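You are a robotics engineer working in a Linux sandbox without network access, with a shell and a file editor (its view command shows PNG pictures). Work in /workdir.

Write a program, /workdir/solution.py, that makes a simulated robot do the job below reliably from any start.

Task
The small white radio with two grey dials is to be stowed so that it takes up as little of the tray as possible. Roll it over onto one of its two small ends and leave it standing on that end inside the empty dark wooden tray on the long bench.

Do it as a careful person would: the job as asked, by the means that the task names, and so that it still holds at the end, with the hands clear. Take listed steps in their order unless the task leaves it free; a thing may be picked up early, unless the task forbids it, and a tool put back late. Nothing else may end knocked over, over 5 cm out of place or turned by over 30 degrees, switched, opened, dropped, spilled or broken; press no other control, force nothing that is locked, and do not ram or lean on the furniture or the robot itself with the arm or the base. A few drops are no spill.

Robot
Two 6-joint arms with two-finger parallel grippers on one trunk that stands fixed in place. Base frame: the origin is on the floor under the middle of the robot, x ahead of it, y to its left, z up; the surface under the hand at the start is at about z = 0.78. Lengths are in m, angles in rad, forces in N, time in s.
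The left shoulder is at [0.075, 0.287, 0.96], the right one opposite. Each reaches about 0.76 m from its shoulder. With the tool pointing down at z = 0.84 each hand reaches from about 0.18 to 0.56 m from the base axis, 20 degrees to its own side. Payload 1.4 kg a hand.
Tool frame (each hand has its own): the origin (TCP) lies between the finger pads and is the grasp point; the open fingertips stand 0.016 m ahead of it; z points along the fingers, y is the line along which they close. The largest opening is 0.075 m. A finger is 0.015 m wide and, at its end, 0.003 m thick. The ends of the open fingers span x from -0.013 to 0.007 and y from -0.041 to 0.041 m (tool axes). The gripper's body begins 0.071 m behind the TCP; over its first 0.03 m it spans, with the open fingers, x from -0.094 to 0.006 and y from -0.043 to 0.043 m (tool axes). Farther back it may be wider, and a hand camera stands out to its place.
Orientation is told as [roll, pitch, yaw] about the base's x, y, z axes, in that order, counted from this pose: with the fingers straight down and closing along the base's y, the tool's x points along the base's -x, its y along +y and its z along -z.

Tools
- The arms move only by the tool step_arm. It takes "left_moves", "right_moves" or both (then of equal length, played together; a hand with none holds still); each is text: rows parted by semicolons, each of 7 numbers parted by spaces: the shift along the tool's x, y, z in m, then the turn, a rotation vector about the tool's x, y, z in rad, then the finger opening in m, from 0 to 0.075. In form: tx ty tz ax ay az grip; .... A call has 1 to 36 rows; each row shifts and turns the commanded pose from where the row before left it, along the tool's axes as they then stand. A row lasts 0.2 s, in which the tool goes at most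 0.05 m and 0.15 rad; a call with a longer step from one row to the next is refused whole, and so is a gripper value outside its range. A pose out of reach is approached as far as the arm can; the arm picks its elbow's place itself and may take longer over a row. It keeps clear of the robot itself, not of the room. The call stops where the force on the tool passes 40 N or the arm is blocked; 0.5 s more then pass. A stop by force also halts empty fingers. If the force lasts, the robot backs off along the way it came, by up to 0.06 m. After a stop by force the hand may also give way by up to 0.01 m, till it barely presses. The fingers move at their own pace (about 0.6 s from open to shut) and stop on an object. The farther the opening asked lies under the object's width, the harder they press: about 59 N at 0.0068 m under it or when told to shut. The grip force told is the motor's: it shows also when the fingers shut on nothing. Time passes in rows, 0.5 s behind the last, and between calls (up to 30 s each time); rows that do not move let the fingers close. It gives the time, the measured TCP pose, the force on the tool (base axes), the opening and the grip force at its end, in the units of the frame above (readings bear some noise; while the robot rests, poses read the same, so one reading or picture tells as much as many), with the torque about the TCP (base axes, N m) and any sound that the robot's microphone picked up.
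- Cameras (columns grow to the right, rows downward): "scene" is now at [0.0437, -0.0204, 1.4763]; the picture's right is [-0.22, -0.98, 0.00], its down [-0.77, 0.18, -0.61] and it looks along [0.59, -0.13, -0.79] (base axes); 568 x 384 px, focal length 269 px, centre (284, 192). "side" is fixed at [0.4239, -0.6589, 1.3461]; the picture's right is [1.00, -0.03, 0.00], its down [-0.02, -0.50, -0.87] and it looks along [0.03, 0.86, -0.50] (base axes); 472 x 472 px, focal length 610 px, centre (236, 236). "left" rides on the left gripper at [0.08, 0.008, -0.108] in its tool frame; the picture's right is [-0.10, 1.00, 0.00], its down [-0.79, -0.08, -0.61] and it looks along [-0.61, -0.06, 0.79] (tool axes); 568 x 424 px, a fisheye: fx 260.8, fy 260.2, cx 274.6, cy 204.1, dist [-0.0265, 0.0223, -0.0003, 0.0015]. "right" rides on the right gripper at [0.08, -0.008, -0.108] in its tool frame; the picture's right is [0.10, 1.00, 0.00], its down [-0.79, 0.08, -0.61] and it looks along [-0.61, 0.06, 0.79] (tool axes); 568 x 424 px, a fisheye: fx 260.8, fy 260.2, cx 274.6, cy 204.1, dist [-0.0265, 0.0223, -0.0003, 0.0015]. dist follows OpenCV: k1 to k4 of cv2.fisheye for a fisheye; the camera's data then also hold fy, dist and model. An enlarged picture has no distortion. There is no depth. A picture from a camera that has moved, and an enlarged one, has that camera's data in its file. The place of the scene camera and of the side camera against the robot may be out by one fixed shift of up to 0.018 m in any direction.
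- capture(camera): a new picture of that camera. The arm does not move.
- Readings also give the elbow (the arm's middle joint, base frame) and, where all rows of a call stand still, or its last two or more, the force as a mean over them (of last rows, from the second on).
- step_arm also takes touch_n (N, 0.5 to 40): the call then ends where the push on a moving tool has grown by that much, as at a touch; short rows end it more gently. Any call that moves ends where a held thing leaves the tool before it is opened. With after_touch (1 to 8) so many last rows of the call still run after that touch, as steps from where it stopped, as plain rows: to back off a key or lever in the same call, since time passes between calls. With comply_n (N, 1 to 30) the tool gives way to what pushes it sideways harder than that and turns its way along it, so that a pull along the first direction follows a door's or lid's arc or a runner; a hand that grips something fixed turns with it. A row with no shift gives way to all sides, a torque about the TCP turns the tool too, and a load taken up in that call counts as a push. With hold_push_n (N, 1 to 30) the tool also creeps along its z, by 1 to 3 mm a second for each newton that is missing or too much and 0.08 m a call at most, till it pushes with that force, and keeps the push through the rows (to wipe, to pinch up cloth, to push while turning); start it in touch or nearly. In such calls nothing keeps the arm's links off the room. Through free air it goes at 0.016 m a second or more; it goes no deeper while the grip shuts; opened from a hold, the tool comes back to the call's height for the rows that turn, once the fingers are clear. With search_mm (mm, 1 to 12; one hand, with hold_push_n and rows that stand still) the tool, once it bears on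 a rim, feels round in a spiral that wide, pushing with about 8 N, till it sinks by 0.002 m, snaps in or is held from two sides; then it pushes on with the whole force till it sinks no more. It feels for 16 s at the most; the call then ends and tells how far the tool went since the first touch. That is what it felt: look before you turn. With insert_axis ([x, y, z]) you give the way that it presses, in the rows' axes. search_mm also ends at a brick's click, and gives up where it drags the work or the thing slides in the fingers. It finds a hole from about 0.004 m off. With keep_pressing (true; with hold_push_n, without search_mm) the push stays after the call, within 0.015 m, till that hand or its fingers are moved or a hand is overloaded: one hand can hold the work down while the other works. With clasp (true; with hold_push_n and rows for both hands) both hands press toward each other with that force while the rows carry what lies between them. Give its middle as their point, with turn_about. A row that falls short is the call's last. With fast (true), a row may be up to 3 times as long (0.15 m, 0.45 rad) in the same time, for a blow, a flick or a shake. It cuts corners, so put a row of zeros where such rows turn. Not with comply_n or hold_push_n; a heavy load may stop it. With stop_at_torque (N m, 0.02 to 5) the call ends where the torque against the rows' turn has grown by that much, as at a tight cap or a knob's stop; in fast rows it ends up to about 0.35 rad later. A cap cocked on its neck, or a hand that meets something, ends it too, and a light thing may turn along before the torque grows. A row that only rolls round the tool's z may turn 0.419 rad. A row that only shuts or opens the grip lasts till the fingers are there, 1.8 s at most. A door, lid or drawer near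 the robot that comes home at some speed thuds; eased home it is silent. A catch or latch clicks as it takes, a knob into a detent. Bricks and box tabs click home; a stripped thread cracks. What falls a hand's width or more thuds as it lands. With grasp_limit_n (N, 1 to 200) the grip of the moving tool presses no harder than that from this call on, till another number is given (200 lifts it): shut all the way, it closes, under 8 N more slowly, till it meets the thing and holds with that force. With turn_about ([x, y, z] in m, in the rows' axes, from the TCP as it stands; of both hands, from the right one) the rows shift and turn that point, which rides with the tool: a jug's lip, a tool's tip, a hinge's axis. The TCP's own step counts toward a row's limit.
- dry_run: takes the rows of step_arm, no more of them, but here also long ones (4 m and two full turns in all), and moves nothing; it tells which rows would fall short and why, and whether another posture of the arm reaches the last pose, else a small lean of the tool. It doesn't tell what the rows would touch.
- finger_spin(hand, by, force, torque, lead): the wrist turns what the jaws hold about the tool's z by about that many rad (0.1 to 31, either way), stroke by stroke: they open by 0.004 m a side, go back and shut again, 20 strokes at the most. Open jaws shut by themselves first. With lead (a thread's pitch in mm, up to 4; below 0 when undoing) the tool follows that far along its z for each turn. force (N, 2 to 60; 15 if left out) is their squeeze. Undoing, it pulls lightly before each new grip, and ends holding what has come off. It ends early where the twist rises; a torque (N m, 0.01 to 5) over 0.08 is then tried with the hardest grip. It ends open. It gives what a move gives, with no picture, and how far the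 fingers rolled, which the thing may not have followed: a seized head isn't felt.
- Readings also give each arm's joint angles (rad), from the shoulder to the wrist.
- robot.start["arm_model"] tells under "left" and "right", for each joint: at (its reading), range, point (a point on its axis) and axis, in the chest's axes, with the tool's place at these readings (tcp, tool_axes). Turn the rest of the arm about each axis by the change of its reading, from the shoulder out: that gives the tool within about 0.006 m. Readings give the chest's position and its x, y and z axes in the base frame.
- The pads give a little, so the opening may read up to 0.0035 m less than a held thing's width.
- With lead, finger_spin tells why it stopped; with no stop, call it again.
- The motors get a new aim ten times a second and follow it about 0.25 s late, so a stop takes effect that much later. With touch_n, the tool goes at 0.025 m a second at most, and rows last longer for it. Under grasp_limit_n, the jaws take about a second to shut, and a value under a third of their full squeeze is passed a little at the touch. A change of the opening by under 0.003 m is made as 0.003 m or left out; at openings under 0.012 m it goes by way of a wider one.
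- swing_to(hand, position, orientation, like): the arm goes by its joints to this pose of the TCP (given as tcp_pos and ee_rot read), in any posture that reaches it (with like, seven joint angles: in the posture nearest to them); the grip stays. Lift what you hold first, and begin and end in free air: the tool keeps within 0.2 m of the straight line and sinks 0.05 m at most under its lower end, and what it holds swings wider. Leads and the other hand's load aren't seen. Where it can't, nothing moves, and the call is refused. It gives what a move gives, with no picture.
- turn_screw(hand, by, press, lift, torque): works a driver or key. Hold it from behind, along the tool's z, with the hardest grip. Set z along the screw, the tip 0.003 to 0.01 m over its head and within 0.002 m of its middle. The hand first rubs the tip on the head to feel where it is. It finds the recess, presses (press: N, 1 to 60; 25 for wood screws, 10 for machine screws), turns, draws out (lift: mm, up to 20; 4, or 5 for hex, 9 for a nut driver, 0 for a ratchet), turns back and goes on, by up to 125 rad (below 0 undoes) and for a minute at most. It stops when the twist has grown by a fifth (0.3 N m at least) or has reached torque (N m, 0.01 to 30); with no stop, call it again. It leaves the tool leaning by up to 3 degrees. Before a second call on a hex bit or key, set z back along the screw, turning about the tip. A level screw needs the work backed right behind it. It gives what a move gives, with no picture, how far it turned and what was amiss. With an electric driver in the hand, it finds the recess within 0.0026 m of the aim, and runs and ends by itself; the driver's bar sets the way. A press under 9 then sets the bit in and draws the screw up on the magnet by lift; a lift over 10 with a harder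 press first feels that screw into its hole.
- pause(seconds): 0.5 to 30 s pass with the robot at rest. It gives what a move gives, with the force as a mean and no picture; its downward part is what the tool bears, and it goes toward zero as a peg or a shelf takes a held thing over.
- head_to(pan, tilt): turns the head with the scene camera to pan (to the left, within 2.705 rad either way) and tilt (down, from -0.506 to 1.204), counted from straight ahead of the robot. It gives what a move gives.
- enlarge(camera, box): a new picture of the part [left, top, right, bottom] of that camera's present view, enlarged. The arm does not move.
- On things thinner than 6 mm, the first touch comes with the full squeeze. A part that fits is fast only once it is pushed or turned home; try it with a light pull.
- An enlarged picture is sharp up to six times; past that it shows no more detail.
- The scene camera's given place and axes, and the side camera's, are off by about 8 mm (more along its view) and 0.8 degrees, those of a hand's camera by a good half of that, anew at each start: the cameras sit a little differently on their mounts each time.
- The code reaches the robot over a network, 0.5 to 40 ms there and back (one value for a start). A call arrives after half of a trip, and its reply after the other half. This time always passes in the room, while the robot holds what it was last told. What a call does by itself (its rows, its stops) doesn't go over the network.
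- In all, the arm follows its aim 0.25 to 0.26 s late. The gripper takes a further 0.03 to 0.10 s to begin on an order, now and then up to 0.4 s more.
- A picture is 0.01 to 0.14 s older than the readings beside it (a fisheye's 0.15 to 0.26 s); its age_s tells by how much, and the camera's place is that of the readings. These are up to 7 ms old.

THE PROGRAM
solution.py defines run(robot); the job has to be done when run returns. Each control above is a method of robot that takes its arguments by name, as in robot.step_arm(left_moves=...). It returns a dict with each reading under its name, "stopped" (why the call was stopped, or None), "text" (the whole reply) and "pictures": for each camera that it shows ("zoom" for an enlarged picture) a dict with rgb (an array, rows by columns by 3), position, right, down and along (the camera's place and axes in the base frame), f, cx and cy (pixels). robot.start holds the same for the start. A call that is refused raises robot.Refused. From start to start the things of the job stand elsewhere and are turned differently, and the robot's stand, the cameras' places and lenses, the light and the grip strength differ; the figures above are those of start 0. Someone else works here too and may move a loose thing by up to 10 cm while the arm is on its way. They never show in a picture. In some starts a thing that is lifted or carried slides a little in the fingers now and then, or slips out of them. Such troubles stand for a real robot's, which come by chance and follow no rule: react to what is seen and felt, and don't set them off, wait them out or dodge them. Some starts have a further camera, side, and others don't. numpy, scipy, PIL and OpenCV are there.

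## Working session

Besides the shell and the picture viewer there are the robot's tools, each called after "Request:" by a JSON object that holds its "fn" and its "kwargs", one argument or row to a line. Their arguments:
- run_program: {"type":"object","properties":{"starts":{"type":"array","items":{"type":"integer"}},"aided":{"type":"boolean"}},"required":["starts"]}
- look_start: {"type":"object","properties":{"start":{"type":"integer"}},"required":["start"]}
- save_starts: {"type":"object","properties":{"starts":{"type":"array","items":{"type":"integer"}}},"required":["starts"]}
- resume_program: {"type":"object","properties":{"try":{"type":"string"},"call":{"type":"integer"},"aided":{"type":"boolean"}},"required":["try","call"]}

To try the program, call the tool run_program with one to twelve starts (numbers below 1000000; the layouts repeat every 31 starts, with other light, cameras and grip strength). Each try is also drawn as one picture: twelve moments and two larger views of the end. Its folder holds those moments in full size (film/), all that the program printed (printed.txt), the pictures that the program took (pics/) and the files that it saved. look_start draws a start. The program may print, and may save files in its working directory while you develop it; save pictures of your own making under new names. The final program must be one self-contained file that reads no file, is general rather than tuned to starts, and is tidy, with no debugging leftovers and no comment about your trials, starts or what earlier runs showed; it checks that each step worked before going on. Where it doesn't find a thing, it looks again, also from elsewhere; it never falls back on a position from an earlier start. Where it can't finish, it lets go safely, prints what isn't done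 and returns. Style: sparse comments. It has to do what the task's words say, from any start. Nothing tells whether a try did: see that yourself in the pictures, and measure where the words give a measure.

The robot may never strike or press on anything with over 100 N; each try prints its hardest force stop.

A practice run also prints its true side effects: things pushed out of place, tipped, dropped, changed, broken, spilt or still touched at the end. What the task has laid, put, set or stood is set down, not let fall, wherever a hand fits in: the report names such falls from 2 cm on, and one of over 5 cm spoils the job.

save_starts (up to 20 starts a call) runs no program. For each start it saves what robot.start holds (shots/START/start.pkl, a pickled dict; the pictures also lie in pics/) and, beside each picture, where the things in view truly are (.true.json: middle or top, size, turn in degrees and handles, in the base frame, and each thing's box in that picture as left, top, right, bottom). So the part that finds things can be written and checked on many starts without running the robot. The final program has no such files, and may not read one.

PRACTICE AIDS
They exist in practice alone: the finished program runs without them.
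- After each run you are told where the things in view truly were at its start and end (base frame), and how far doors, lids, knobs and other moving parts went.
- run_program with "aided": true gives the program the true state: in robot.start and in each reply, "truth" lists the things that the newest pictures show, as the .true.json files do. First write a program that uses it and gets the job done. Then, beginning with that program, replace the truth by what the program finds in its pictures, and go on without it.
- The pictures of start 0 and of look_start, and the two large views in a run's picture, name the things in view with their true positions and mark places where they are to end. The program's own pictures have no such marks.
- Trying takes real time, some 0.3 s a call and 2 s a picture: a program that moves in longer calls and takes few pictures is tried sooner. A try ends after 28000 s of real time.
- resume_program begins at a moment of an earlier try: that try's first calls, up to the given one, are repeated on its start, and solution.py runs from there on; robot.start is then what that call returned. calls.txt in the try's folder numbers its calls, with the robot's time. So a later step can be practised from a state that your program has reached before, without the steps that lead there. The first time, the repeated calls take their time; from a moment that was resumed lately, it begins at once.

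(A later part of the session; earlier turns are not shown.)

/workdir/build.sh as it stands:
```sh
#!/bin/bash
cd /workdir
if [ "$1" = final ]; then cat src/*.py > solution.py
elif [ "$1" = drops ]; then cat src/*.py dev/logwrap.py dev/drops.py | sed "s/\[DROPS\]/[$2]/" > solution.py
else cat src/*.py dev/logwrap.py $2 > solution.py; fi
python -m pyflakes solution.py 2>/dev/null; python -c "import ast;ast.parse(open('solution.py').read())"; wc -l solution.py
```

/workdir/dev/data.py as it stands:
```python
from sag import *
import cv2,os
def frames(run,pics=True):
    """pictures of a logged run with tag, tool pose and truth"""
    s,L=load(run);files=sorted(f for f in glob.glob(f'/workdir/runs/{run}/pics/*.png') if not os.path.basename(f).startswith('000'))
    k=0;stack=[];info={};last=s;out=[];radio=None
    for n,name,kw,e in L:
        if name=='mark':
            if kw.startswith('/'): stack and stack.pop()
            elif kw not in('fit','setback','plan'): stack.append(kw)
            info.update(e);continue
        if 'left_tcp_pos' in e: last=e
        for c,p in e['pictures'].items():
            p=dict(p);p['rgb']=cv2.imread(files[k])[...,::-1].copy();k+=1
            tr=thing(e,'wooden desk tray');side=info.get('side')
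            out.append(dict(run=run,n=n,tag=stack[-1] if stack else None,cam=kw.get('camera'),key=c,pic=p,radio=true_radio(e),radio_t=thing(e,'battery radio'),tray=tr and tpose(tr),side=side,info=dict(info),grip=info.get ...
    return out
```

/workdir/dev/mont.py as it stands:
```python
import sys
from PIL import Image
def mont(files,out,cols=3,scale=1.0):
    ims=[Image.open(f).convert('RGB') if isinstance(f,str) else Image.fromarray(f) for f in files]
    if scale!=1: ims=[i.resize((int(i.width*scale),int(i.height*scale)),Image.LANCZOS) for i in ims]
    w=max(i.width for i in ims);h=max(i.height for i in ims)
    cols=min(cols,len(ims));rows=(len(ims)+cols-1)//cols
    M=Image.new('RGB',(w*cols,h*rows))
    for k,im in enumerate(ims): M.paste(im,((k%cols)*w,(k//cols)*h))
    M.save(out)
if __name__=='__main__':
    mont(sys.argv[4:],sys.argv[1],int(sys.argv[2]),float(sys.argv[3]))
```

Request:
{"fn": "run_program", "kwargs": {
  "starts": [3105,6206,9307,12408,15509,18610,21711,24812,27913,31014,34115,37216]
}}

```text
start 3105: the program ran to its end; ended at 170 s after 99 calls; force stops 0; side effects: none; picture: runs/033_start3105/film.png
truly, at the start (base frame, m): battery radio middle [0.496, -0.02, 0.815], turned -40.0 degrees; wooden desk tray middle [0.45, 0.2, 0.807], turned 90.0 degrees; visitor badge middle [0.51, -0.23, 0.78], turned -87.0 degrees; postal scale tare key middle [0.502, -0.445, 0.81], slid to -0.0 (shut 0.0, open 0.002); postal scale middle [0.58, -0.39, 0.799], turned -90.0 degrees; battery radio volume dial middle [0.469, -0.001, 0.858], turned to -0.0 degrees (shut 0.0, open 240.0); battery radio tuning dial middle [0.519, -0.044, 0.858], turned to -0.0 degrees (shut 0.0, open 270.0); sharpener crank middle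 [0.68, -0.575, 0.841], turned to 0.0 degrees (shut 0.0, open 360.0); taxi receipt middle [0.52, 0.43, 0.781], its own corners [[0.48, 0.462, 0.78], [0.475, 0.405, 0.78], [0.56, 0.398, 0.78], [0.565, 0.455, 0.78]], 100% lying open; label printer print key middle [0.838, -0.341, 0.851], slid to -0.0 (shut 0.0, open 0.002)
truly, at the end (base frame, m): battery radio middle [0.448, 0.151, 0.859], turned -68.0 degrees; wooden desk tray middle [0.45, 0.2, 0.807], turned 90.0 degrees; postal scale tare key middle [0.502, -0.445, 0.81], slid to -0.0 (shut 0.0, open 0.002); battery radio volume dial middle [0.443, 0.194, 0.892], turned to 0.0 degrees (shut 0.0, open 240.0); taxi receipt middle [0.52, 0.43, 0.781], its own corners [[0.48, 0.462, 0.78], [0.475, 0.405, 0.78], [0.56, 0.398, 0.78], [0.565, 0.455, 0.78]], 100% lying open; battery radio tuning dial middle [0.443, 0.194, 0.826], turned to 0.0 degrees (shut 0.0, open 270.0); postal scale middle [0.58, -0.39, 0.799], turned -90.0 degrees; visitor badge middle [0.51, -0.23, 0.78], turned -87.0 degrees; top bench drawer near the plant middle [0.438, 0.38, 0.64], slid to 0.0 (shut 0.0, open 0.39)
truly, parts that move: postal scale tare key slides from 0 (shut) to 2 (open) mm: -0 at the start, -0 to -0 on the way, -0 at the end; battery radio volume dial turns from 0 (shut) to 240 (open) degrees: -0 at the start, -0 to -0 on the way, 0 at the end; battery radio tuning dial turns from 0 (shut) to 270 (open) degrees: -0 at the start, -0 to -0 on the way, 0 at the end; sharpener crank turns from 0 (shut) to 360 (open) degrees: 0 at the start, 0 to 0 on the way, 0 at the end; label printer print key slides from 0 (shut) to 2 (open) mm: -0 at the start, -0 to -0 on the way, -0 at the end; top bench drawer near the plant slides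 from 0 (shut) to 390 (open) mm: 0 at the start, 0 to 0 on the way, 0 at the end; heavy stapler lever turns from 0 (shut) to 50 (open) degrees: -0 at the start, -0 to -0 on the way, -0 at the end
Setback: the left arm stopped: stopped in row 6 (left hand): the held thing left the tool; the commanded pose is now the measured one.
Setback: the left arm stopped: stopped in row 8 (left hand): the held thing left the tool; the commanded pose is now the measured one.
Setback: the left arm stopped: stopped in row 9 (left hand): the held thing left the tool; the commanded pose is now the measured one.
Done: the radio stands on its end inside the tray.

start 6206: the program ran to its end; ended at 99 s after 53 calls; force stops 0; side effects: none; picture: runs/033_start6206/film.png
truly, at the start (base frame, m): battery radio middle [0.523, -0.153, 0.815], turned 153.0 degrees; wooden desk tray middle [0.446, 0.078, 0.807], turned 96.0 degrees; battery radio tuning dial middle [0.495, -0.135, 0.858], turned to 0.0 degrees (shut 0.0, open 270.0); postal scale tare key middle [0.552, -0.495, 0.81], slid to -0.0 (shut 0.0, open 0.002); battery radio volume dial middle [0.554, -0.165, 0.858], turned to 0.0 degrees (shut 0.0, open 240.0); visitor badge middle [0.56, -0.28, 0.78], turned -87.0 degrees
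truly, at the end (base frame, m): battery radio middle [0.466, 0.104, 0.859], turned -144.0 degrees; wooden desk tray middle [0.446, 0.078, 0.807], turned 96.0 degrees; postal scale tare key middle [0.552, -0.495, 0.81], slid to -0.0 (shut 0.0, open 0.002); taxi receipt middle [0.57, 0.38, 0.781], its own corners [[0.53, 0.412, 0.78], [0.525, 0.356, 0.78], [0.61, 0.348, 0.78], [0.615, 0.405, 0.78]], 100% lying open; visitor badge middle [0.56, -0.28, 0.78], turned -87.0 degrees; battery radio tuning dial middle [0.435, 0.074, 0.892], turned to 0.0 degrees (shut 0.0, open 270.0); postal scale middle [0.63, -0.44, 0.799], turned -90.0 degrees; battery radio volume dial middle [0.435, 0.074, 0.826], turned to 0.0 degrees (shut 0.0, open 240.0); top bench drawer near the plant middle [0.488, 0.33, 0.64], slid to 0.0 (shut 0.0, open 0.39)
truly, parts that move: battery radio tuning dial turns from 0 (shut) to 270 (open) degrees: 0 at the start, 0 to 0 on the way, 0 at the end; postal scale tare key slides from 0 (shut) to 2 (open) mm: -0 at the start, -0 to -0 on the way, -0 at the end; battery radio volume dial turns from 0 (shut) to 240 (open) degrees: 0 at the start, 0 to 0 on the way, 0 at the end; top bench drawer near the plant slides from 0 (shut) to 390 (open) mm: 0 at the start, 0 to 0 on the way, 0 at the end
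Setback: the radio is no longer where it was.
Done: the radio stands on its end inside the tray.

start 9307: the program ran to its end; ended at 112 s after 62 calls; force stops 0; side effects: none; picture: runs/033_start9307/film.png
truly, at the start (base frame, m): battery radio middle [0.548, -0.125, 0.815], turned -46.0 degrees; wooden desk tray middle [0.4, 0.1, 0.807], turned 90.0 degrees; postal scale tare key middle [0.452, -0.545, 0.81], slid to -0.0 (shut 0.0, open 0.002); visitor badge middle [0.46, -0.33, 0.78], turned -87.0 degrees; postal scale middle [0.53, -0.49, 0.799], turned -90.0 degrees; battery radio volume dial middle [0.523, -0.103, 0.858], turned to -0.0 degrees (shut 0.0, open 240.0); taxi receipt middle [0.47, 0.33, 0.781], its own corners [[0.43, 0.362, 0.78], [0.425, 0.305, 0.78], [0.51, 0.298, 0.78], [0.515, 0.355, 0.78]], 100% lying open; battery radio tuning dial middle [0.569, -0.151, 0.858], turned to -0.0 degrees (shut 0.0, open 270.0)
truly, at the end (base frame, m): battery radio middle [0.448, 0.076, 0.859], turned -12.0 degrees; wooden desk tray middle [0.4, 0.1, 0.807], turned 90.0 degrees; postal scale tare key middle [0.452, -0.545, 0.81], slid to -0.0 (shut 0.0, open 0.002); visitor badge middle [0.46, -0.33, 0.78], turned -87.0 degrees; taxi receipt middle [0.47, 0.33, 0.781], its own corners [[0.43, 0.362, 0.78], [0.425, 0.305, 0.78], [0.51, 0.298, 0.78], [0.515, 0.355, 0.78]], 100% lying open; postal scale middle [0.53, -0.49, 0.799], turned -90.0 degrees; battery radio volume dial middle [0.408, 0.093, 0.892], turned to 0.0 degrees (shut 0.0, open 240.0); battery radio tuning dial middle [0.408, 0.093, 0.826], turned to 0.0 degrees (shut 0.0, open 270.0)
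truly, parts that move: postal scale tare key slides from 0 (shut) to 2 (open) mm: -0 at the start, -0 to -0 on the way, -0 at the end; battery radio volume dial turns from 0 (shut) to 240 (open) degrees: -0 at the start, -0 to -0 on the way, 0 at the end; battery radio tuning dial turns from 0 (shut) to 270 (open) degrees: -0 at the start, -0 to -0 on the way, 0 at the end; two-hole punch lever turns from 0 (shut) to 50 (open) degrees: -0 at the start, -0 to -0 on the way, -0 at the end; label printer print key slides from 0 (shut) to 2 (open) mm: -0 at the start, -0 to -0 on the way, -0 at the end; label printer lid turns from 0 (shut) to 95 (open) degrees: -0 at the start, -0 to -0 on the way, -0 at the end; heavy stapler lever turns from 0 (shut) to 50 (open) degrees: -0 at the start, -0 to -0 on the way, -0 at the end
Setback: the right arm stopped: stopped in row 7 (right hand): the held thing left the tool; the commanded pose is now the measured one.
Done: the radio stands on its end inside the tray.

start 12408: the program ran to its end; ended at 74 s after 41 calls; force stops 0; side effects: none; picture: runs/033_start12408/film.png
truly, at the start (base frame, m): battery radio middle [0.518, -0.075, 0.815], turned 109.0 degrees; wooden desk tray middle [0.36, 0.172, 0.807], turned 172.0 degrees; postal scale tare key middle [0.502, -0.495, 0.81], slid to -0.0 (shut 0.0, open 0.002); battery radio tuning dial middle [0.51, -0.043, 0.858], turned to 0.0 degrees (shut 0.0, open 270.0); visitor badge middle [0.51, -0.28, 0.78], turned -87.0 degrees; postal scale middle [0.58, -0.44, 0.799], turned -90.0 degrees; battery radio volume dial middle [0.532, -0.105, 0.858], turned to 0.0 degrees (shut 0.0, open 240.0); taxi receipt middle [0.52, 0.38, 0.781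], its own corners [[0.48, 0.412, 0.78], [0.475, 0.355, 0.78], [0.56, 0.348, 0.78], [0.565, 0.405, 0.78]], 100% lying open
truly, at the end (base frame, m): battery radio middle [0.378, 0.145, 0.859], turned 7.0 degrees; wooden desk tray middle [0.36, 0.172, 0.807], turned 172.0 degrees; battery radio volume dial middle [0.336, 0.156, 0.892], turned to 0.0 degrees (shut 0.0, open 240.0); postal scale tare key middle [0.502, -0.495, 0.81], slid to -0.0 (shut 0.0, open 0.002); battery radio tuning dial middle [0.336, 0.156, 0.826], turned to 0.0 degrees (shut 0.0, open 270.0); taxi receipt middle [0.52, 0.38, 0.781], its own corners [[0.48, 0.412, 0.78], [0.475, 0.355, 0.78], [0.56, 0.348, 0.78], [0.565, 0.405, 0.78]], 100% lying open; visitor badge middle [0.51, -0.28, 0.78], turned -87.0 degrees; postal scale middle [0.58, -0.44, 0.799], turned -90.0 degrees; top bench drawer near the plant middle [0.438, 0.33, 0.64], slid to 0.0 (shut 0.0, open 0.39)
truly, parts that move: postal scale tare key slides from 0 (shut) to 2 (open) mm: -0 at the start, -0 to -0 on the way, -0 at the end; battery radio tuning dial turns from 0 (shut) to 270 (open) degrees: 0 at the start, 0 to 0 on the way, 0 at the end; battery radio volume dial turns from 0 (shut) to 240 (open) degrees: 0 at the start, 0 to 0 on the way, 0 at the end; top bench drawer near the plant slides from 0 (shut) to 390 (open) mm: 0 at the start, 0 to 0 on the way, 0 at the end; label printer print key slides from 0 (shut) to 2 (open) mm: -0 at the start, -0 to -0 on the way, -0 at the end; label printer lid turns from 0 (shut) to 95 (open) degrees: -0 at the start, -0 to -0 on the way, -0 at the end; middle bench drawer near the plant slides from 0 (shut) to 390 (open) mm: 0 at the start, 0 to 0 on the way, 0 at the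 end
Done: the radio stands on its end inside the tray.

start 15509: the program ran to its end; ended at 75 s after 40 calls; force stops 0; side effects: none; picture: runs/033_start15509/film.png
truly, at the start (base frame, m): battery radio middle [0.575, -0.159, 0.815], turned -38.0 degrees; wooden desk tray middle [0.356, 0.184, 0.807], turned 72.0 degrees; battery radio volume dial middle [0.547, -0.141, 0.858], turned to -0.0 degrees (shut 0.0, open 240.0); visitor badge middle [0.51, -0.28, 0.78], turned -87.0 degrees; battery radio tuning dial middle [0.599, -0.181, 0.858], turned to -0.0 degrees (shut 0.0, open 270.0)
truly, at the end (base frame, m): battery radio middle [0.357, 0.181, 0.859], turned -77.0 degrees; wooden desk tray middle [0.356, 0.184, 0.807], turned 72.0 degrees; battery radio volume dial middle [0.352, 0.225, 0.892], turned to 0.0 degrees (shut 0.0, open 240.0); battery radio tuning dial middle [0.352, 0.225, 0.826], turned to 0.0 degrees (shut 0.0, open 270.0); postal scale tare key middle [0.502, -0.495, 0.81], slid to -0.0 (shut 0.0, open 0.002); taxi receipt middle [0.52, 0.38, 0.781], its own corners [[0.48, 0.412, 0.78], [0.475, 0.356, 0.78], [0.56, 0.348, 0.78], [0.565, 0.405, 0.78]], 100% lying open; visitor badge middle [0.51, -0.28, 0.78], turned -87.0 degrees; postal scale middle [0.58, -0.44, 0.799], turned -90.0 degrees; top bench drawer near the plant middle [0.438, 0.33, 0.64], slid to 0.0 (shut 0.0, open 0.39)
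truly, parts that move: battery radio volume dial turns from 0 (shut) to 240 (open) degrees: -0 at the start, -0 to -0 on the way, 0 at the end; battery radio tuning dial turns from 0 (shut) to 270 (open) degrees: -0 at the start, -0 to -0 on the way, 0 at the end; top bench drawer near the plant slides from 0 (shut) to 390 (open) mm: 0 at the start, 0 to 0 on the way, 0 at the end; postal scale tare key slides from 0 (shut) to 2 (open) mm: -0 at the start, -0 to -0 on the way, -0 at the end; label printer print key slides from 0 (shut) to 2 (open) mm: -0 at the start, -0 to -0 on the way, -0 at the end; label printer lid turns from 0 (shut) to 95 (open) degrees: -0 at the start, -0 to -0 on the way, -0 at the end; two-hole punch lever turns from 0 (shut) to 50 (open) degrees: -0 at the start, -0 to -0 on the way, -0 at the end; middle bench drawer near the plant slides from 0 (shut) to 390 (open) mm: 0 at the start, 0 to 0 on the way, 0 at the end
Done: the radio stands on its end inside the tray.

start 18610: the program ran to its end; ended at 292 s after 174 calls; force stops 0; side effects: none; picture: runs/033_start18610/film.png
truly, at the start (base frame, m): battery radio middle [0.547, -0.055, 0.815], turned 161.0 degrees; wooden desk tray middle [0.428, 0.194, 0.807], turned 91.0 degrees; battery radio tuning dial middle [0.517, -0.041, 0.858], turned to -0.0 degrees (shut 0.0, open 270.0); battery radio volume dial middle [0.579, -0.063, 0.858], turned to -0.0 degrees (shut 0.0, open 240.0); visitor badge middle [0.51, -0.28, 0.78], turned -87.0 degrees
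truly, at the end (base frame, m): battery radio middle [0.426, 0.193, 0.859], turned 108.0 degrees; wooden desk tray middle [0.428, 0.194, 0.807], turned 91.0 degrees; battery radio tuning dial middle [0.415, 0.235, 0.892], turned to 0.0 degrees (shut 0.0, open 270.0); battery radio volume dial middle [0.415, 0.235, 0.826], turned to 0.0 degrees (shut 0.0, open 240.0); postal scale tare key middle [0.502, -0.495, 0.81], slid to -0.0 (shut 0.0, open 0.002); taxi receipt middle [0.52, 0.38, 0.781], its own corners [[0.48, 0.412, 0.78], [0.475, 0.356, 0.78], [0.56, 0.348, 0.78], [0.565, 0.405, 0.78]], 100% lying open; visitor badge middle [0.51, -0.28, 0.78], turned -87.0 degrees; postal scale middle [0.58, -0.44, 0.799], turned -90.0 degrees; top bench drawer near the plant middle [0.438, 0.33, 0.64], slid to 0.0 (shut 0.0, open 0.39)
truly, parts that move: battery radio tuning dial turns from 0 (shut) to 270 (open) degrees: -0 at the start, -0 to -0 on the way, 0 at the end; battery radio volume dial turns from 0 (shut) to 240 (open) degrees: -0 at the start, -0 to -0 on the way, 0 at the end; top bench drawer near the plant slides from 0 (shut) to 390 (open) mm: 0 at the start, 0 to 0 on the way, 0 at the end; postal scale tare key slides from 0 (shut) to 2 (open) mm: -0 at the start, -0 to -0 on the way, -0 at the end; two-hole punch lever turns from 0 (shut) to 50 (open) degrees: -0 at the start, -0 to -0 on the way, -0 at the end; heavy stapler lever turns from 0 (shut) to 50 (open) degrees: -0 at the start, -0 to -0 on the way, -0 at the end; middle bench drawer near the plant slides from 0 (shut) to 390 (open) mm: 0 at the start, 0 to 0 on the way, 0 at the end
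Setback: the radio would not come to stand upright in the tray.
Setback: the radio is no longer where it was.
Done: the radio stands on its end inside the tray.

start 21711: the program ran to its end; ended at 68 s after 39 calls; force stops 0; side effects: none; picture: runs/033_start21711/film.png
truly, at the start (base frame, m): battery radio middle [0.499, -0.034, 0.815], turned 172.0 degrees; wooden desk tray middle [0.401, 0.169, 0.807], turned 8.0 degrees; battery radio tuning dial middle [0.467, -0.026, 0.858], turned to 0.0 degrees (shut 0.0, open 270.0); postal scale tare key middle [0.502, -0.495, 0.81], slid to -0.0 (shut 0.0, open 0.002); battery radio volume dial middle [0.532, -0.036, 0.858], turned to 0.0 degrees (shut 0.0, open 240.0); visitor badge middle [0.51, -0.28, 0.78], turned -87.0 degrees; postal scale middle [0.58, -0.44, 0.799], turned -90.0 degrees; taxi receipt middle [0.52, 0.38, 0.781], its own corners [[0.48, 0.412, 0.78], [0.475, 0.355, 0.78], [0.56, 0.348, 0.78], [0.565, 0.405, 0.78]], 100% lying open; top bench drawer near the plant middle [0.438, 0.33, 0.64], slid to 0.0 (shut 0.0, open 0.39)
truly, at the end (base frame, m): battery radio middle [0.404, 0.119, 0.859], turned 101.0 degrees; wooden desk tray middle [0.401, 0.169, 0.807], turned 7.0 degrees; postal scale tare key middle [0.502, -0.495, 0.81], slid to -0.0 (shut 0.0, open 0.002); battery radio tuning dial middle [0.401, 0.162, 0.892], turned to 0.0 degrees (shut 0.0, open 270.0); taxi receipt middle [0.52, 0.38, 0.781], its own corners [[0.48, 0.412, 0.78], [0.475, 0.355, 0.78], [0.56, 0.348, 0.78], [0.565, 0.405, 0.78]], 100% lying open; battery radio volume dial middle [0.401, 0.162, 0.826], turned to 0.0 degrees (shut 0.0, open 240.0); visitor badge middle [0.51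, -0.28, 0.78], turned -87.0 degrees; postal scale middle [0.58, -0.44, 0.799], turned -90.0 degrees; top bench drawer near the plant middle [0.438, 0.33, 0.64], slid to 0.0 (shut 0.0, open 0.39)
truly, parts that move: battery radio tuning dial turns from 0 (shut) to 270 (open) degrees: 0 at the start, 0 to 0 on the way, 0 at the end; postal scale tare key slides from 0 (shut) to 2 (open) mm: -0 at the start, -0 to -0 on the way, -0 at the end; battery radio volume dial turns from 0 (shut) to 240 (open) degrees: 0 at the start, 0 to 0 on the way, 0 at the end; top bench drawer near the plant slides from 0 (shut) to 390 (open) mm: 0 at the start, 0 to 0 on the way, 0 at the end; middle bench drawer near the plant slides from 0 (shut) to 390 (open) mm: 0 at the start, 0 to 0 on the way, 0 at the end
Done: the radio stands on its end inside the tray.

start 24812: the program ran to its end; ended at 101 s after 51 calls; force stops 0; side effects: none; picture: runs/033_start24812/film.png
truly, at the start (base frame, m): battery radio middle [0.466, -0.134, 0.815], turned 145.0 degrees; wooden desk tray middle [0.332, 0.143, 0.807], turned 81.0 degrees; battery radio tuning dial middle [0.441, -0.112, 0.858], turned to 0.0 degrees (shut 0.0, open 270.0); battery radio volume dial middle [0.495, -0.15, 0.858], turned to 0.0 degrees (shut 0.0, open 240.0); visitor badge middle [0.46, -0.33, 0.78], turned -87.0 degrees; taxi receipt middle [0.47, 0.33, 0.781], its own corners [[0.43, 0.362, 0.78], [0.425, 0.306, 0.78], [0.51, 0.298, 0.78], [0.515, 0.355, 0.78]], 100% lying open
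truly, at the end (base frame, m): battery radio middle [0.362, 0.164, 0.859], turned -149.0 degrees; wooden desk tray middle [0.332, 0.143, 0.807], turned 81.0 degrees; postal scale tare key middle [0.452, -0.545, 0.81], slid to -0.0 (shut 0.0, open 0.002); battery radio tuning dial middle [0.326, 0.14, 0.892], turned to 0.0 degrees (shut 0.0, open 270.0); visitor badge middle [0.46, -0.33, 0.78], turned -87.0 degrees; taxi receipt middle [0.47, 0.33, 0.781], its own corners [[0.43, 0.362, 0.78], [0.425, 0.306, 0.78], [0.51, 0.298, 0.78], [0.515, 0.355, 0.78]], 100% lying open; postal scale middle [0.53, -0.49, 0.799], turned -90.0 degrees; battery radio volume dial middle [0.326, 0.14, 0.826], turned to 0.0 degrees (shut 0.0, open 240.0); plant leaf middle [0.15, 0.831, 0.917], turned to -0.1 degrees (shut -40.0, open 40.0)
truly, parts that move: battery radio tuning dial turns from 0 (shut) to 270 (open) degrees: 0 at the start, 0 to 0 on the way, 0 at the end; battery radio volume dial turns from 0 (shut) to 240 (open) degrees: 0 at the start, 0 to 0 on the way, 0 at the end; postal scale tare key slides from 0 (shut) to 2 (open) mm: -0 at the start, -0 to -0 on the way, -0 at the end; heavy stapler lever turns from 0 (shut) to 50 (open) degrees: -0 at the start, -0 to -0 on the way, -0 at the end; plant leaf turns from -40 (shut) to 40 (open) degrees: -0.1 at the start, -0.1 to -0.1 on the way, -0.1 at the end
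Setback: the radio is no longer where it was.
Done: the radio stands on its end inside the tray.

start 27913: the program ran to its end; ended at 97 s after 51 calls; force stops 0; side effects: none; picture: runs/033_start27913/film.png
truly, at the start (base frame, m): battery radio middle [0.478, -0.107, 0.815], turned 5.0 degrees; wooden desk tray middle [0.355, 0.194, 0.807], turned -153.0 degrees; postal scale tare key middle [0.502, -0.445, 0.81], slid to -0.0 (shut 0.0, open 0.002); battery radio volume dial middle [0.445, -0.113, 0.858], turned to 0.0 degrees (shut 0.0, open 240.0); battery radio tuning dial middle [0.511, -0.107, 0.858], turned to 0.0 degrees (shut 0.0, open 270.0); postal scale middle [0.58, -0.39, 0.799], turned -90.0 degrees; visitor badge middle [0.51, -0.23, 0.78], turned -87.0 degrees; taxi receipt middle [0.52, 0.43, 0.781], its own corners [[0.48, 0.462, 0.78], [0.475, 0.405, 0.78], [0.56, 0.398, 0.78], [0.565, 0.455, 0.78]], 100% lying open
truly, at the end (base frame, m): battery radio middle [0.36, 0.198, 0.859], turned -75.0 degrees; wooden desk tray middle [0.355, 0.194, 0.807], turned -153.0 degrees; battery radio volume dial middle [0.355, 0.241, 0.892], turned to 0.0 degrees (shut 0.0, open 240.0); battery radio tuning dial middle [0.355, 0.241, 0.826], turned to 0.0 degrees (shut 0.0, open 270.0); postal scale tare key middle [0.502, -0.445, 0.81], slid to -0.0 (shut 0.0, open 0.002); taxi receipt middle [0.52, 0.43, 0.781], its own corners [[0.48, 0.462, 0.78], [0.475, 0.405, 0.78], [0.56, 0.398, 0.78], [0.565, 0.455, 0.78]], 100% lying open; postal scale middle [0.58, -0.39, 0.799], turned -90.0 degrees; visitor badge middle [0.51, -0.23, 0.78], turned -87.0 degrees; top bench drawer near the plant middle [0.438, 0.38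, 0.64], slid to 0.0 (shut 0.0, open 0.39)
truly, parts that move: postal scale tare key slides from 0 (shut) to 2 (open) mm: -0 at the start, -0 to -0 on the way, -0 at the end; battery radio volume dial turns from 0 (shut) to 240 (open) degrees: 0 at the start, 0 to 0 on the way, 0 at the end; battery radio tuning dial turns from 0 (shut) to 270 (open) degrees: 0 at the start, 0 to 0 on the way, 0 at the end; top bench drawer near the plant slides from 0 (shut) to 390 (open) mm: 0 at the start, 0 to 0 on the way, 0 at the end; label printer print key slides from 0 (shut) to 2 (open) mm: -0 at the start, -0 to -0 on the way, -0 at the end; label printer lid turns from 0 (shut) to 95 (open) degrees: -0 at the start, -0 to -0 on the way, -0 at the end
Setback: the radio is no longer where it was.
Done: the radio stands on its end inside the tray.

start 31014: the program ran to its end; ended at 100 s after 59 calls; force stops 0; side effects: none; picture: runs/033_start31014/film.png
truly, at the start (base frame, m): battery radio middle [0.537, -0.196, 0.815], turned -150.0 degrees; wooden desk tray middle [0.379, 0.111, 0.807], turned 176.0 degrees; battery radio tuning dial middle [0.507, -0.21, 0.858], turned to -0.0 degrees (shut 0.0, open 270.0); battery radio volume dial middle [0.564, -0.177, 0.858], turned to -0.0 degrees (shut 0.0, open 240.0); visitor badge middle [0.51, -0.33, 0.78], turned -87.0 degrees; taxi receipt middle [0.52, 0.33, 0.781], its own corners [[0.48, 0.362, 0.78], [0.475, 0.305, 0.78], [0.56, 0.298, 0.78], [0.565, 0.355, 0.78]], 100% lying open; top bench drawer near the plant middle [0.438, 0.28, 0.64], slid to 0.0 (shut 0.0, open 0.39); postal scale tare key middle [0.502, -0.545, 0.81], slid to -0.0 (shut 0.0, open 0.002); postal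 scale middle [0.58, -0.49, 0.799], turned -90.0 degrees
truly, at the end (base frame, m): battery radio middle [0.357, 0.137, 0.859], turned -63.0 degrees; wooden desk tray middle [0.379, 0.111, 0.807], turned 176.0 degrees; postal scale tare key middle [0.502, -0.545, 0.81], slid to -0.0 (shut 0.0, open 0.002); visitor badge middle [0.51, -0.33, 0.78], turned -87.0 degrees; taxi receipt middle [0.52, 0.33, 0.781], its own corners [[0.48, 0.362, 0.78], [0.475, 0.305, 0.78], [0.56, 0.298, 0.78], [0.565, 0.355, 0.78]], 100% lying open; battery radio tuning dial middle [0.381, 0.101, 0.892], turned to 0.0 degrees (shut 0.0, open 270.0); postal scale middle [0.58, -0.49, 0.799], turned -90.0 degrees; battery radio volume dial middle [0.381, 0.101, 0.826], turned to 0.0 degrees (shut 0.0, open 240.0); top bench drawer near the plant middle [0.438, 0.28, 0.64], slid to 0.0 (shut 0.0, open 0.39)
truly, parts that move: battery radio tuning dial turns from 0 (shut) to 270 (open) degrees: -0 at the start, -0 to -0 on the way, 0 at the end; battery radio volume dial turns from 0 (shut) to 240 (open) degrees: -0 at the start, -0 to -0 on the way, 0 at the end; top bench drawer near the plant slides from 0 (shut) to 390 (open) mm: 0 at the start, 0 to 0 on the way, 0 at the end; postal scale tare key slides from 0 (shut) to 2 (open) mm: -0 at the start, -0 to -0 on the way, -0 at the end; label printer print key slides from 0 (shut) to 2 (open) mm: -0 at the start, -0 to -0 on the way, -0 at the end; plant leaf turns from -40 (shut) to 40 (open) degrees: -0.1 at the start, -0.1 to -0.1 on the way, -0.1 at the end; label printer lid turns from 0 (shut) to 95 (open) degrees: -0 at the start, -0 to -0 on the way, -0 at the end; middle bench drawer near the plant slides from 0 (shut)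 to 390 (open) mm: 0 at the start, 0 to 0 on the way, 0 at the end
Setback: the right arm stopped: stopped in row 6 (right hand): the held thing left the tool; the commanded pose is now the measured one.
Done: the radio stands on its end inside the tray.

start 34115: the program ran to its end; ended at 77 s after 39 calls; force stops 0; side effects: none; picture: runs/033_start34115/film.png
truly, at the start (base frame, m): battery radio middle [0.552, -0.102, 0.815], turned -174.0 degrees; wooden desk tray middle [0.371, 0.176, 0.807], turned 167.0 degrees; postal scale tare key middle [0.502, -0.495, 0.81], slid to -0.0 (shut 0.0, open 0.002); battery radio tuning dial middle [0.519, -0.102, 0.858], turned to -0.0 degrees (shut 0.0, open 270.0); postal scale middle [0.58, -0.44, 0.799], turned -90.0 degrees; visitor badge middle [0.51, -0.28, 0.78], turned -87.0 degrees; battery radio volume dial middle [0.585, -0.095, 0.858], turned to -0.0 degrees (shut 0.0, open 240.0)
truly, at the end (base frame, m): battery radio middle [0.369, 0.177, 0.859], turned -137.0 degrees; wooden desk tray middle [0.371, 0.176, 0.807], turned 167.0 degrees; battery radio tuning dial middle [0.338, 0.147, 0.892], turned to 0.0 degrees (shut 0.0, open 270.0); postal scale tare key middle [0.502, -0.495, 0.81], slid to -0.0 (shut 0.0, open 0.002); battery radio volume dial middle [0.338, 0.147, 0.826], turned to 0.0 degrees (shut 0.0, open 240.0); taxi receipt middle [0.52, 0.38, 0.781], its own corners [[0.48, 0.412, 0.78], [0.475, 0.356, 0.78], [0.56, 0.348, 0.78], [0.565, 0.405, 0.78]], 100% lying open; visitor badge middle [0.51, -0.28, 0.78], turned -87.0 degrees; postal scale middle [0.58, -0.44, 0.799], turned -90.0 degrees; top bench drawer near the plant middle [0.438, 0.33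, 0.64], slid to 0.0 (shut 0.0, open 0.39)
truly, parts that move: postal scale tare key slides from 0 (shut) to 2 (open) mm: -0 at the start, -0 to -0 on the way, -0 at the end; battery radio tuning dial turns from 0 (shut) to 270 (open) degrees: -0 at the start, -0 to -0 on the way, 0 at the end; battery radio volume dial turns from 0 (shut) to 240 (open) degrees: -0 at the start, -0 to -0 on the way, 0 at the end; top bench drawer near the plant slides from 0 (shut) to 390 (open) mm: 0 at the start, 0 to 0 on the way, 0 at the end; label printer print key slides from 0 (shut) to 2 (open) mm: -0 at the start, -0 to -0 on the way, -0 at the end; middle bench drawer near the plant slides from 0 (shut) to 390 (open) mm: 0 at the start, 0 to 0 on the way, 0 at the end
Done: the radio stands on its end inside the tray.

start 37216: the program ran to its end; ended at 95 s after 50 calls; force stops 0; side effects: none; picture: runs/033_start37216/film.png
truly, at the start (base frame, m): battery radio middle [0.511, -0.185, 0.815], turned 118.0 degrees; wooden desk tray middle [0.392, 0.102, 0.807], turned 157.0 degrees; battery radio tuning dial middle [0.498, -0.154, 0.858], turned to -0.0 degrees (shut 0.0, open 270.0); battery radio volume dial middle [0.529, -0.213, 0.858], turned to -0.0 degrees (shut 0.0, open 240.0); taxi receipt middle [0.52, 0.33, 0.781], its own corners [[0.48, 0.362, 0.78], [0.475, 0.306, 0.78], [0.56, 0.298, 0.78], [0.565, 0.355, 0.78]], 100% lying open; visitor badge middle [0.51, -0.33, 0.78], turned -87.0 degrees; top bench drawer near the plant middle [0.438, 0.28, 0.64], slid to 0.0 (shut 0.0, open 0.39)
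truly, at the end (base frame, m): battery radio middle [0.356, 0.14, 0.859], turned -85.0 degrees; wooden desk tray middle [0.392, 0.102, 0.807], turned 157.0 degrees; postal scale tare key middle [0.502, -0.545, 0.81], slid to -0.0 (shut 0.0, open 0.002); visitor badge middle [0.51, -0.33, 0.78], turned -87.0 degrees; taxi receipt middle [0.52, 0.33, 0.781], its own corners [[0.48, 0.362, 0.78], [0.475, 0.306, 0.78], [0.56, 0.298, 0.78], [0.565, 0.355, 0.78]], 100% lying open; battery radio tuning dial middle [0.38, 0.103, 0.892], turned to 1.0 degrees (shut 0.0, open 270.0); postal scale middle [0.58, -0.49, 0.799], turned -90.0 degrees; battery radio volume dial middle [0.38, 0.103, 0.826], turned to 0.0 degrees (shut 0.0, open 240.0); top bench drawer near the plant middle [0.438, 0.28, 0.64], slid to 0.0 (shut 0.0, open 0.39)
truly, parts that move: battery radio tuning dial turns from 0 (shut) to 270 (open) degrees: -0 at the start, -0 to 1 on the way, 1 at the end; battery radio volume dial turns from 0 (shut) to 240 (open) degrees: -0 at the start, -0 to -0 on the way, 0 at the end; top bench drawer near the plant slides from 0 (shut) to 390 (open) mm: 0 at the start, 0 to 0 on the way, 0 at the end; postal scale tare key slides from 0 (shut) to 2 (open) mm: -0 at the start, -0 to -0 on the way, -0 at the end; middle bench drawer near the plant slides from 0 (shut) to 390 (open) mm: 0 at the start, 0 to 0 on the way, 0 at the end; plant leaf turns from -40 (shut) to 40 (open) degrees: -0.1 at the start, -0.1 to -0.1 on the way, -0.1 at the end
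Setback: the radio is no longer where it was.
Done: the radio stands on its end inside the tray.
```

View /workdir/runs/033_start18610/film.png

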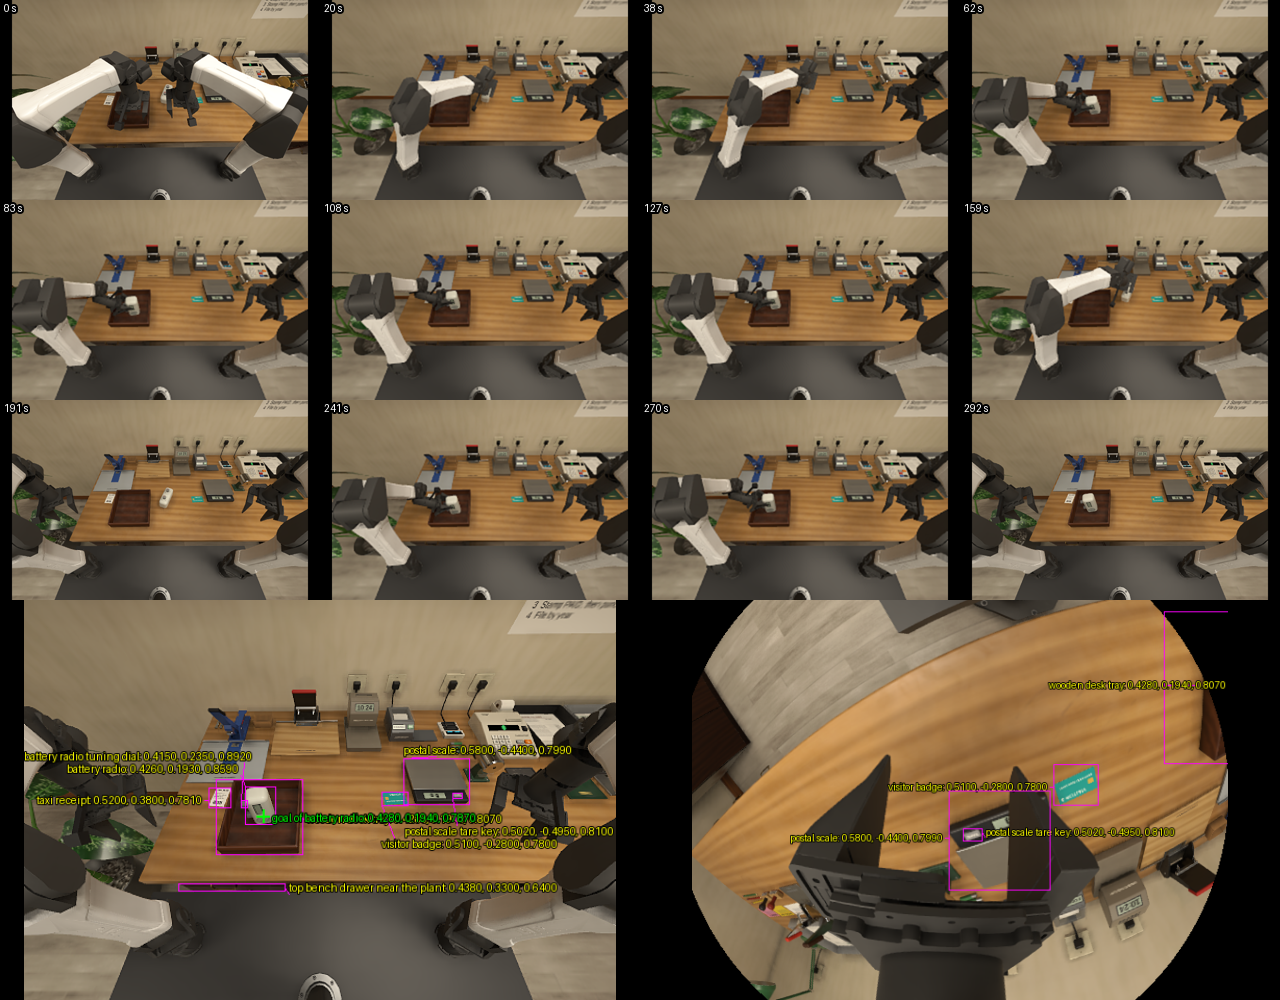

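```bash
cd /workdir/runs; ls 033_start18610/pics | grep png | tr '\n' ' '; echo; ls 033_start37216/pics | grep png | tr '\n' ' '; echo; ls 033_start3105/pics | grep png | tr '\n' ' '; cat ../dev/viz.py | head -40
```

```text
000_left.png 000_right.png 000_scene.png 000_side.png 006_scene.png 007_zoom.png 011_left.png 015_left.png 019_left.png 021_left.png 028_left.png 033_left.png 038_left.png 047_left.png 048_scene.png 052_left.png 061_left.png 065_left.png 075_left.png 079_left.png 088_left.png 092_left.png 102_left.png 110_left.png 124_scene.png 125_zoom.png 129_left.png 132_left.png 139_scene.png 140_zoom.png 144_left.png 147_left.png 150_left.png 152_left.png 157_left.png 161_left.png 165_left.png 173_left.png 174_scene.png 177_left.png 186_left.png 189_left.png 198_left.png 199_scene.png 206_scene.png 207_zoom.png 
000_left.png 000_right.png 000_scene.png 000_side.png 005_scene.png 006_zoom.png 010_right.png 012_right.png 020_scene.png 021_zoom.png 025_right.png 027_right.png 029_right.png 032_right.png 037_right.png 042_right.png 046_right.png 053_right.png 061_scene.png 062_zoom.png 
000_left.png 000_right.png 000_scene.png 000_side.png 005_scene.png 006_zoom.png 010_left.png 012_left.png 015_left.png 017_left.png 030_scene.png 031_zoom.png 035_left.png 037_left.png 040_left.png 042_left.png 055_scene.png 056_zoom.png 060_left.png 062_left.png 065_left.png 067_left.png 080_scene.png 081_zoom.png 085_left.png 087_left.png 089_left.png 092_left.png 098_left.png 102_left.png 106_left.png 113_left.png 120_scene.png 121_zoom.png from data import *
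from mont import mont
def draw(v,model,T,im=None,color=(0,255,0),text=None):
    if im is None: im=np.clip(v.rgb,0,255).astype(np.uint8).copy()
    for part in model:
        rim,n=S.outline(part,T,v.eye);ok=v.in_sight(rim,*([S.radio_cover(T)] if model is S.RADIO_MODEL else []))
        for p in v.project(rim[ok]): cv2.circle(im,(int(p[0]*16),int(p[1]*16)),16,color,-1,cv2.LINE_AA,4)
    if text: cv2.putText(im,text,(4,18),0,.55,(255,255,0),2)
    return im
def err(A,B):
    """position error mm, and rotation (deg, base axes), allowing for the half-turn symmetry"""
    best=None
    for F in (np.eye(4),S.pose(S.turn(np.pi*S.UP))):
        r=Rot.from_matrix((A@F)[:3,:3]@B[:3,:3].T).as_rotvec()
        if best is None or np.linalg.norm(r)<np.linalg.norm(best): best=r
    return np.round((A-B)[:3,3]*1000,1),np.round(np.degrees(best),1)
```

```bash
cd /workdir; ./build.sh; cat dev/rep.py; cat dev/t36.py
```

```text
1353 solution.py
from sag import *
r3=lambda a:np.round(a,3).tolist()
def report(run,full=False):
    s,L=load(run);side=None;last=s;grip=None;print('==',run);R0=None
    for n,name,kw,e in L:
        if name!='mark':
            if 'left_tcp_pos' in e: last=e
            if e.get('stopped'): print('  ',n,'STOP',e['stopped'][:70],'width',e[side+'_gripper_width'])
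            if name=='capture' and side and kw['camera']==side:
                R=true_radio(e);t=thing(e,'battery radio');T=toolof(last,side)
                if t and full: print('      ',n,'true radio',t['centre'],'tilt',t['tilt'],'foot',t['foot_top_z'][0],'in tool',r3(S.local(T,np.array(t['centre']))),'w',last[side+'_gripper_width'])
            if name=='capture' and kw['camera']=='scene':
                t=thing(e,'battery radio');tr=thing(e,'wooden desk tray')
                if t: print('  ',n,'true radio',t['centre'],'yaw',t['yaw'],'tilt',t['tilt'],'tray',tr and tr['centre'][:2])
            continue
        if kw=='/survey': print('  ',n,'survey radio',r3(e['room_radio'][:3,3]),'up',np.round(e['room_radio'][2,:3],2),'tray',r3(e['room_tray'][:2,3]))
        elif kw=='plan': ease=e['ease']
        elif kw=='approach':
            side=e['side'];g=e['grip'];G=e['room_radio']@g;P=e['goal']@g
            print('  ',n,'plan',side,'lean',round(np.degrees(np.arccos(-G[2,2]))),'off',r3(g[0,3]),'ease',round(ease,2),'goal',r3(e['goal'][:3,3]),'cam up',P[2,0]>0)
        elif kw=='setback': print('  ',n,'SETBACK',e['why'][:60])
        elif kw=='fit' and full=='all': print('      ',n,'fit',e['model'],np.round(e['sighting'][1],2),np.round(e['sighting'][2],2),r3(e['sighting'][0][:3,3]))
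        elif kw in('/sight_grip',) and full: print('      ',n,'grip',r3(np.linalg.inv(e['grip'])[:3,3]),'lean',round(np.degrees(np.arcsin(abs(e['grip'][0,2])))))
        elif kw in('/sight_tray','/sight_radio') and full: print('      ',n,kw,'bias rot',np.round(np.degrees(Rot.from_matrix(e['bias'][:3,:3]).as_rotvec()),1),'goal',r3(e['goal'][:3,3]))
        elif kw in('grasp','cross','roll','touch_down','put_back','withdraw') and full: print('    ',n,kw,'t',last['time_s'],'off',r3(S.gap(e['target'],toolof(last,side))))
if __name__=='__main__':
    for r in sys.argv[1:]:
        if r!='-f': report(r,'-f' in sys.argv)
from t30 import *
ims=[]
for a in sys.argv[1:]:
    if a=='new': continue
    run,n=a.split(':')
    for d in D:
        if d['run']==run and d['n']==int(n):
            v,held=view_of(d);s=tray_near(v,d['bias']@d['tray']);b=s.pose@np.linalg.inv(d['tray'])
            print(run,n,'prior',np.degrees(Rot.from_matrix(d['bias'][:3,:3]).as_rotvec()),'post',np.degrees(Rot.from_matrix(b[:3,:3]).as_rotvec()),s.seen,s.found)
            im=draw(v,TRAY_MODEL,d['bias']@d['tray'],color=(255,0,0));im=draw(v,TRAY_MODEL,s.pose,im,text=a)
            v.covers=v.covers[:1];im=draw(v,RADIO_MODEL,held,im,(0,255,255))
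            ims.append(im)
mont(ims,'/workdir/pics/a.png',2)
ims2=[]
for a in sys.argv[1:]:
    if a=='new': continue
    run,n=a.split(':')
    for d in D:
        if d['run']==run and d['n']==int(n): ims2.append((view_of(d)[0].maps['tray']*255).astype(np.uint8))
mont(ims+ims2,'/workdir/pics/a.png',len(ims))
```

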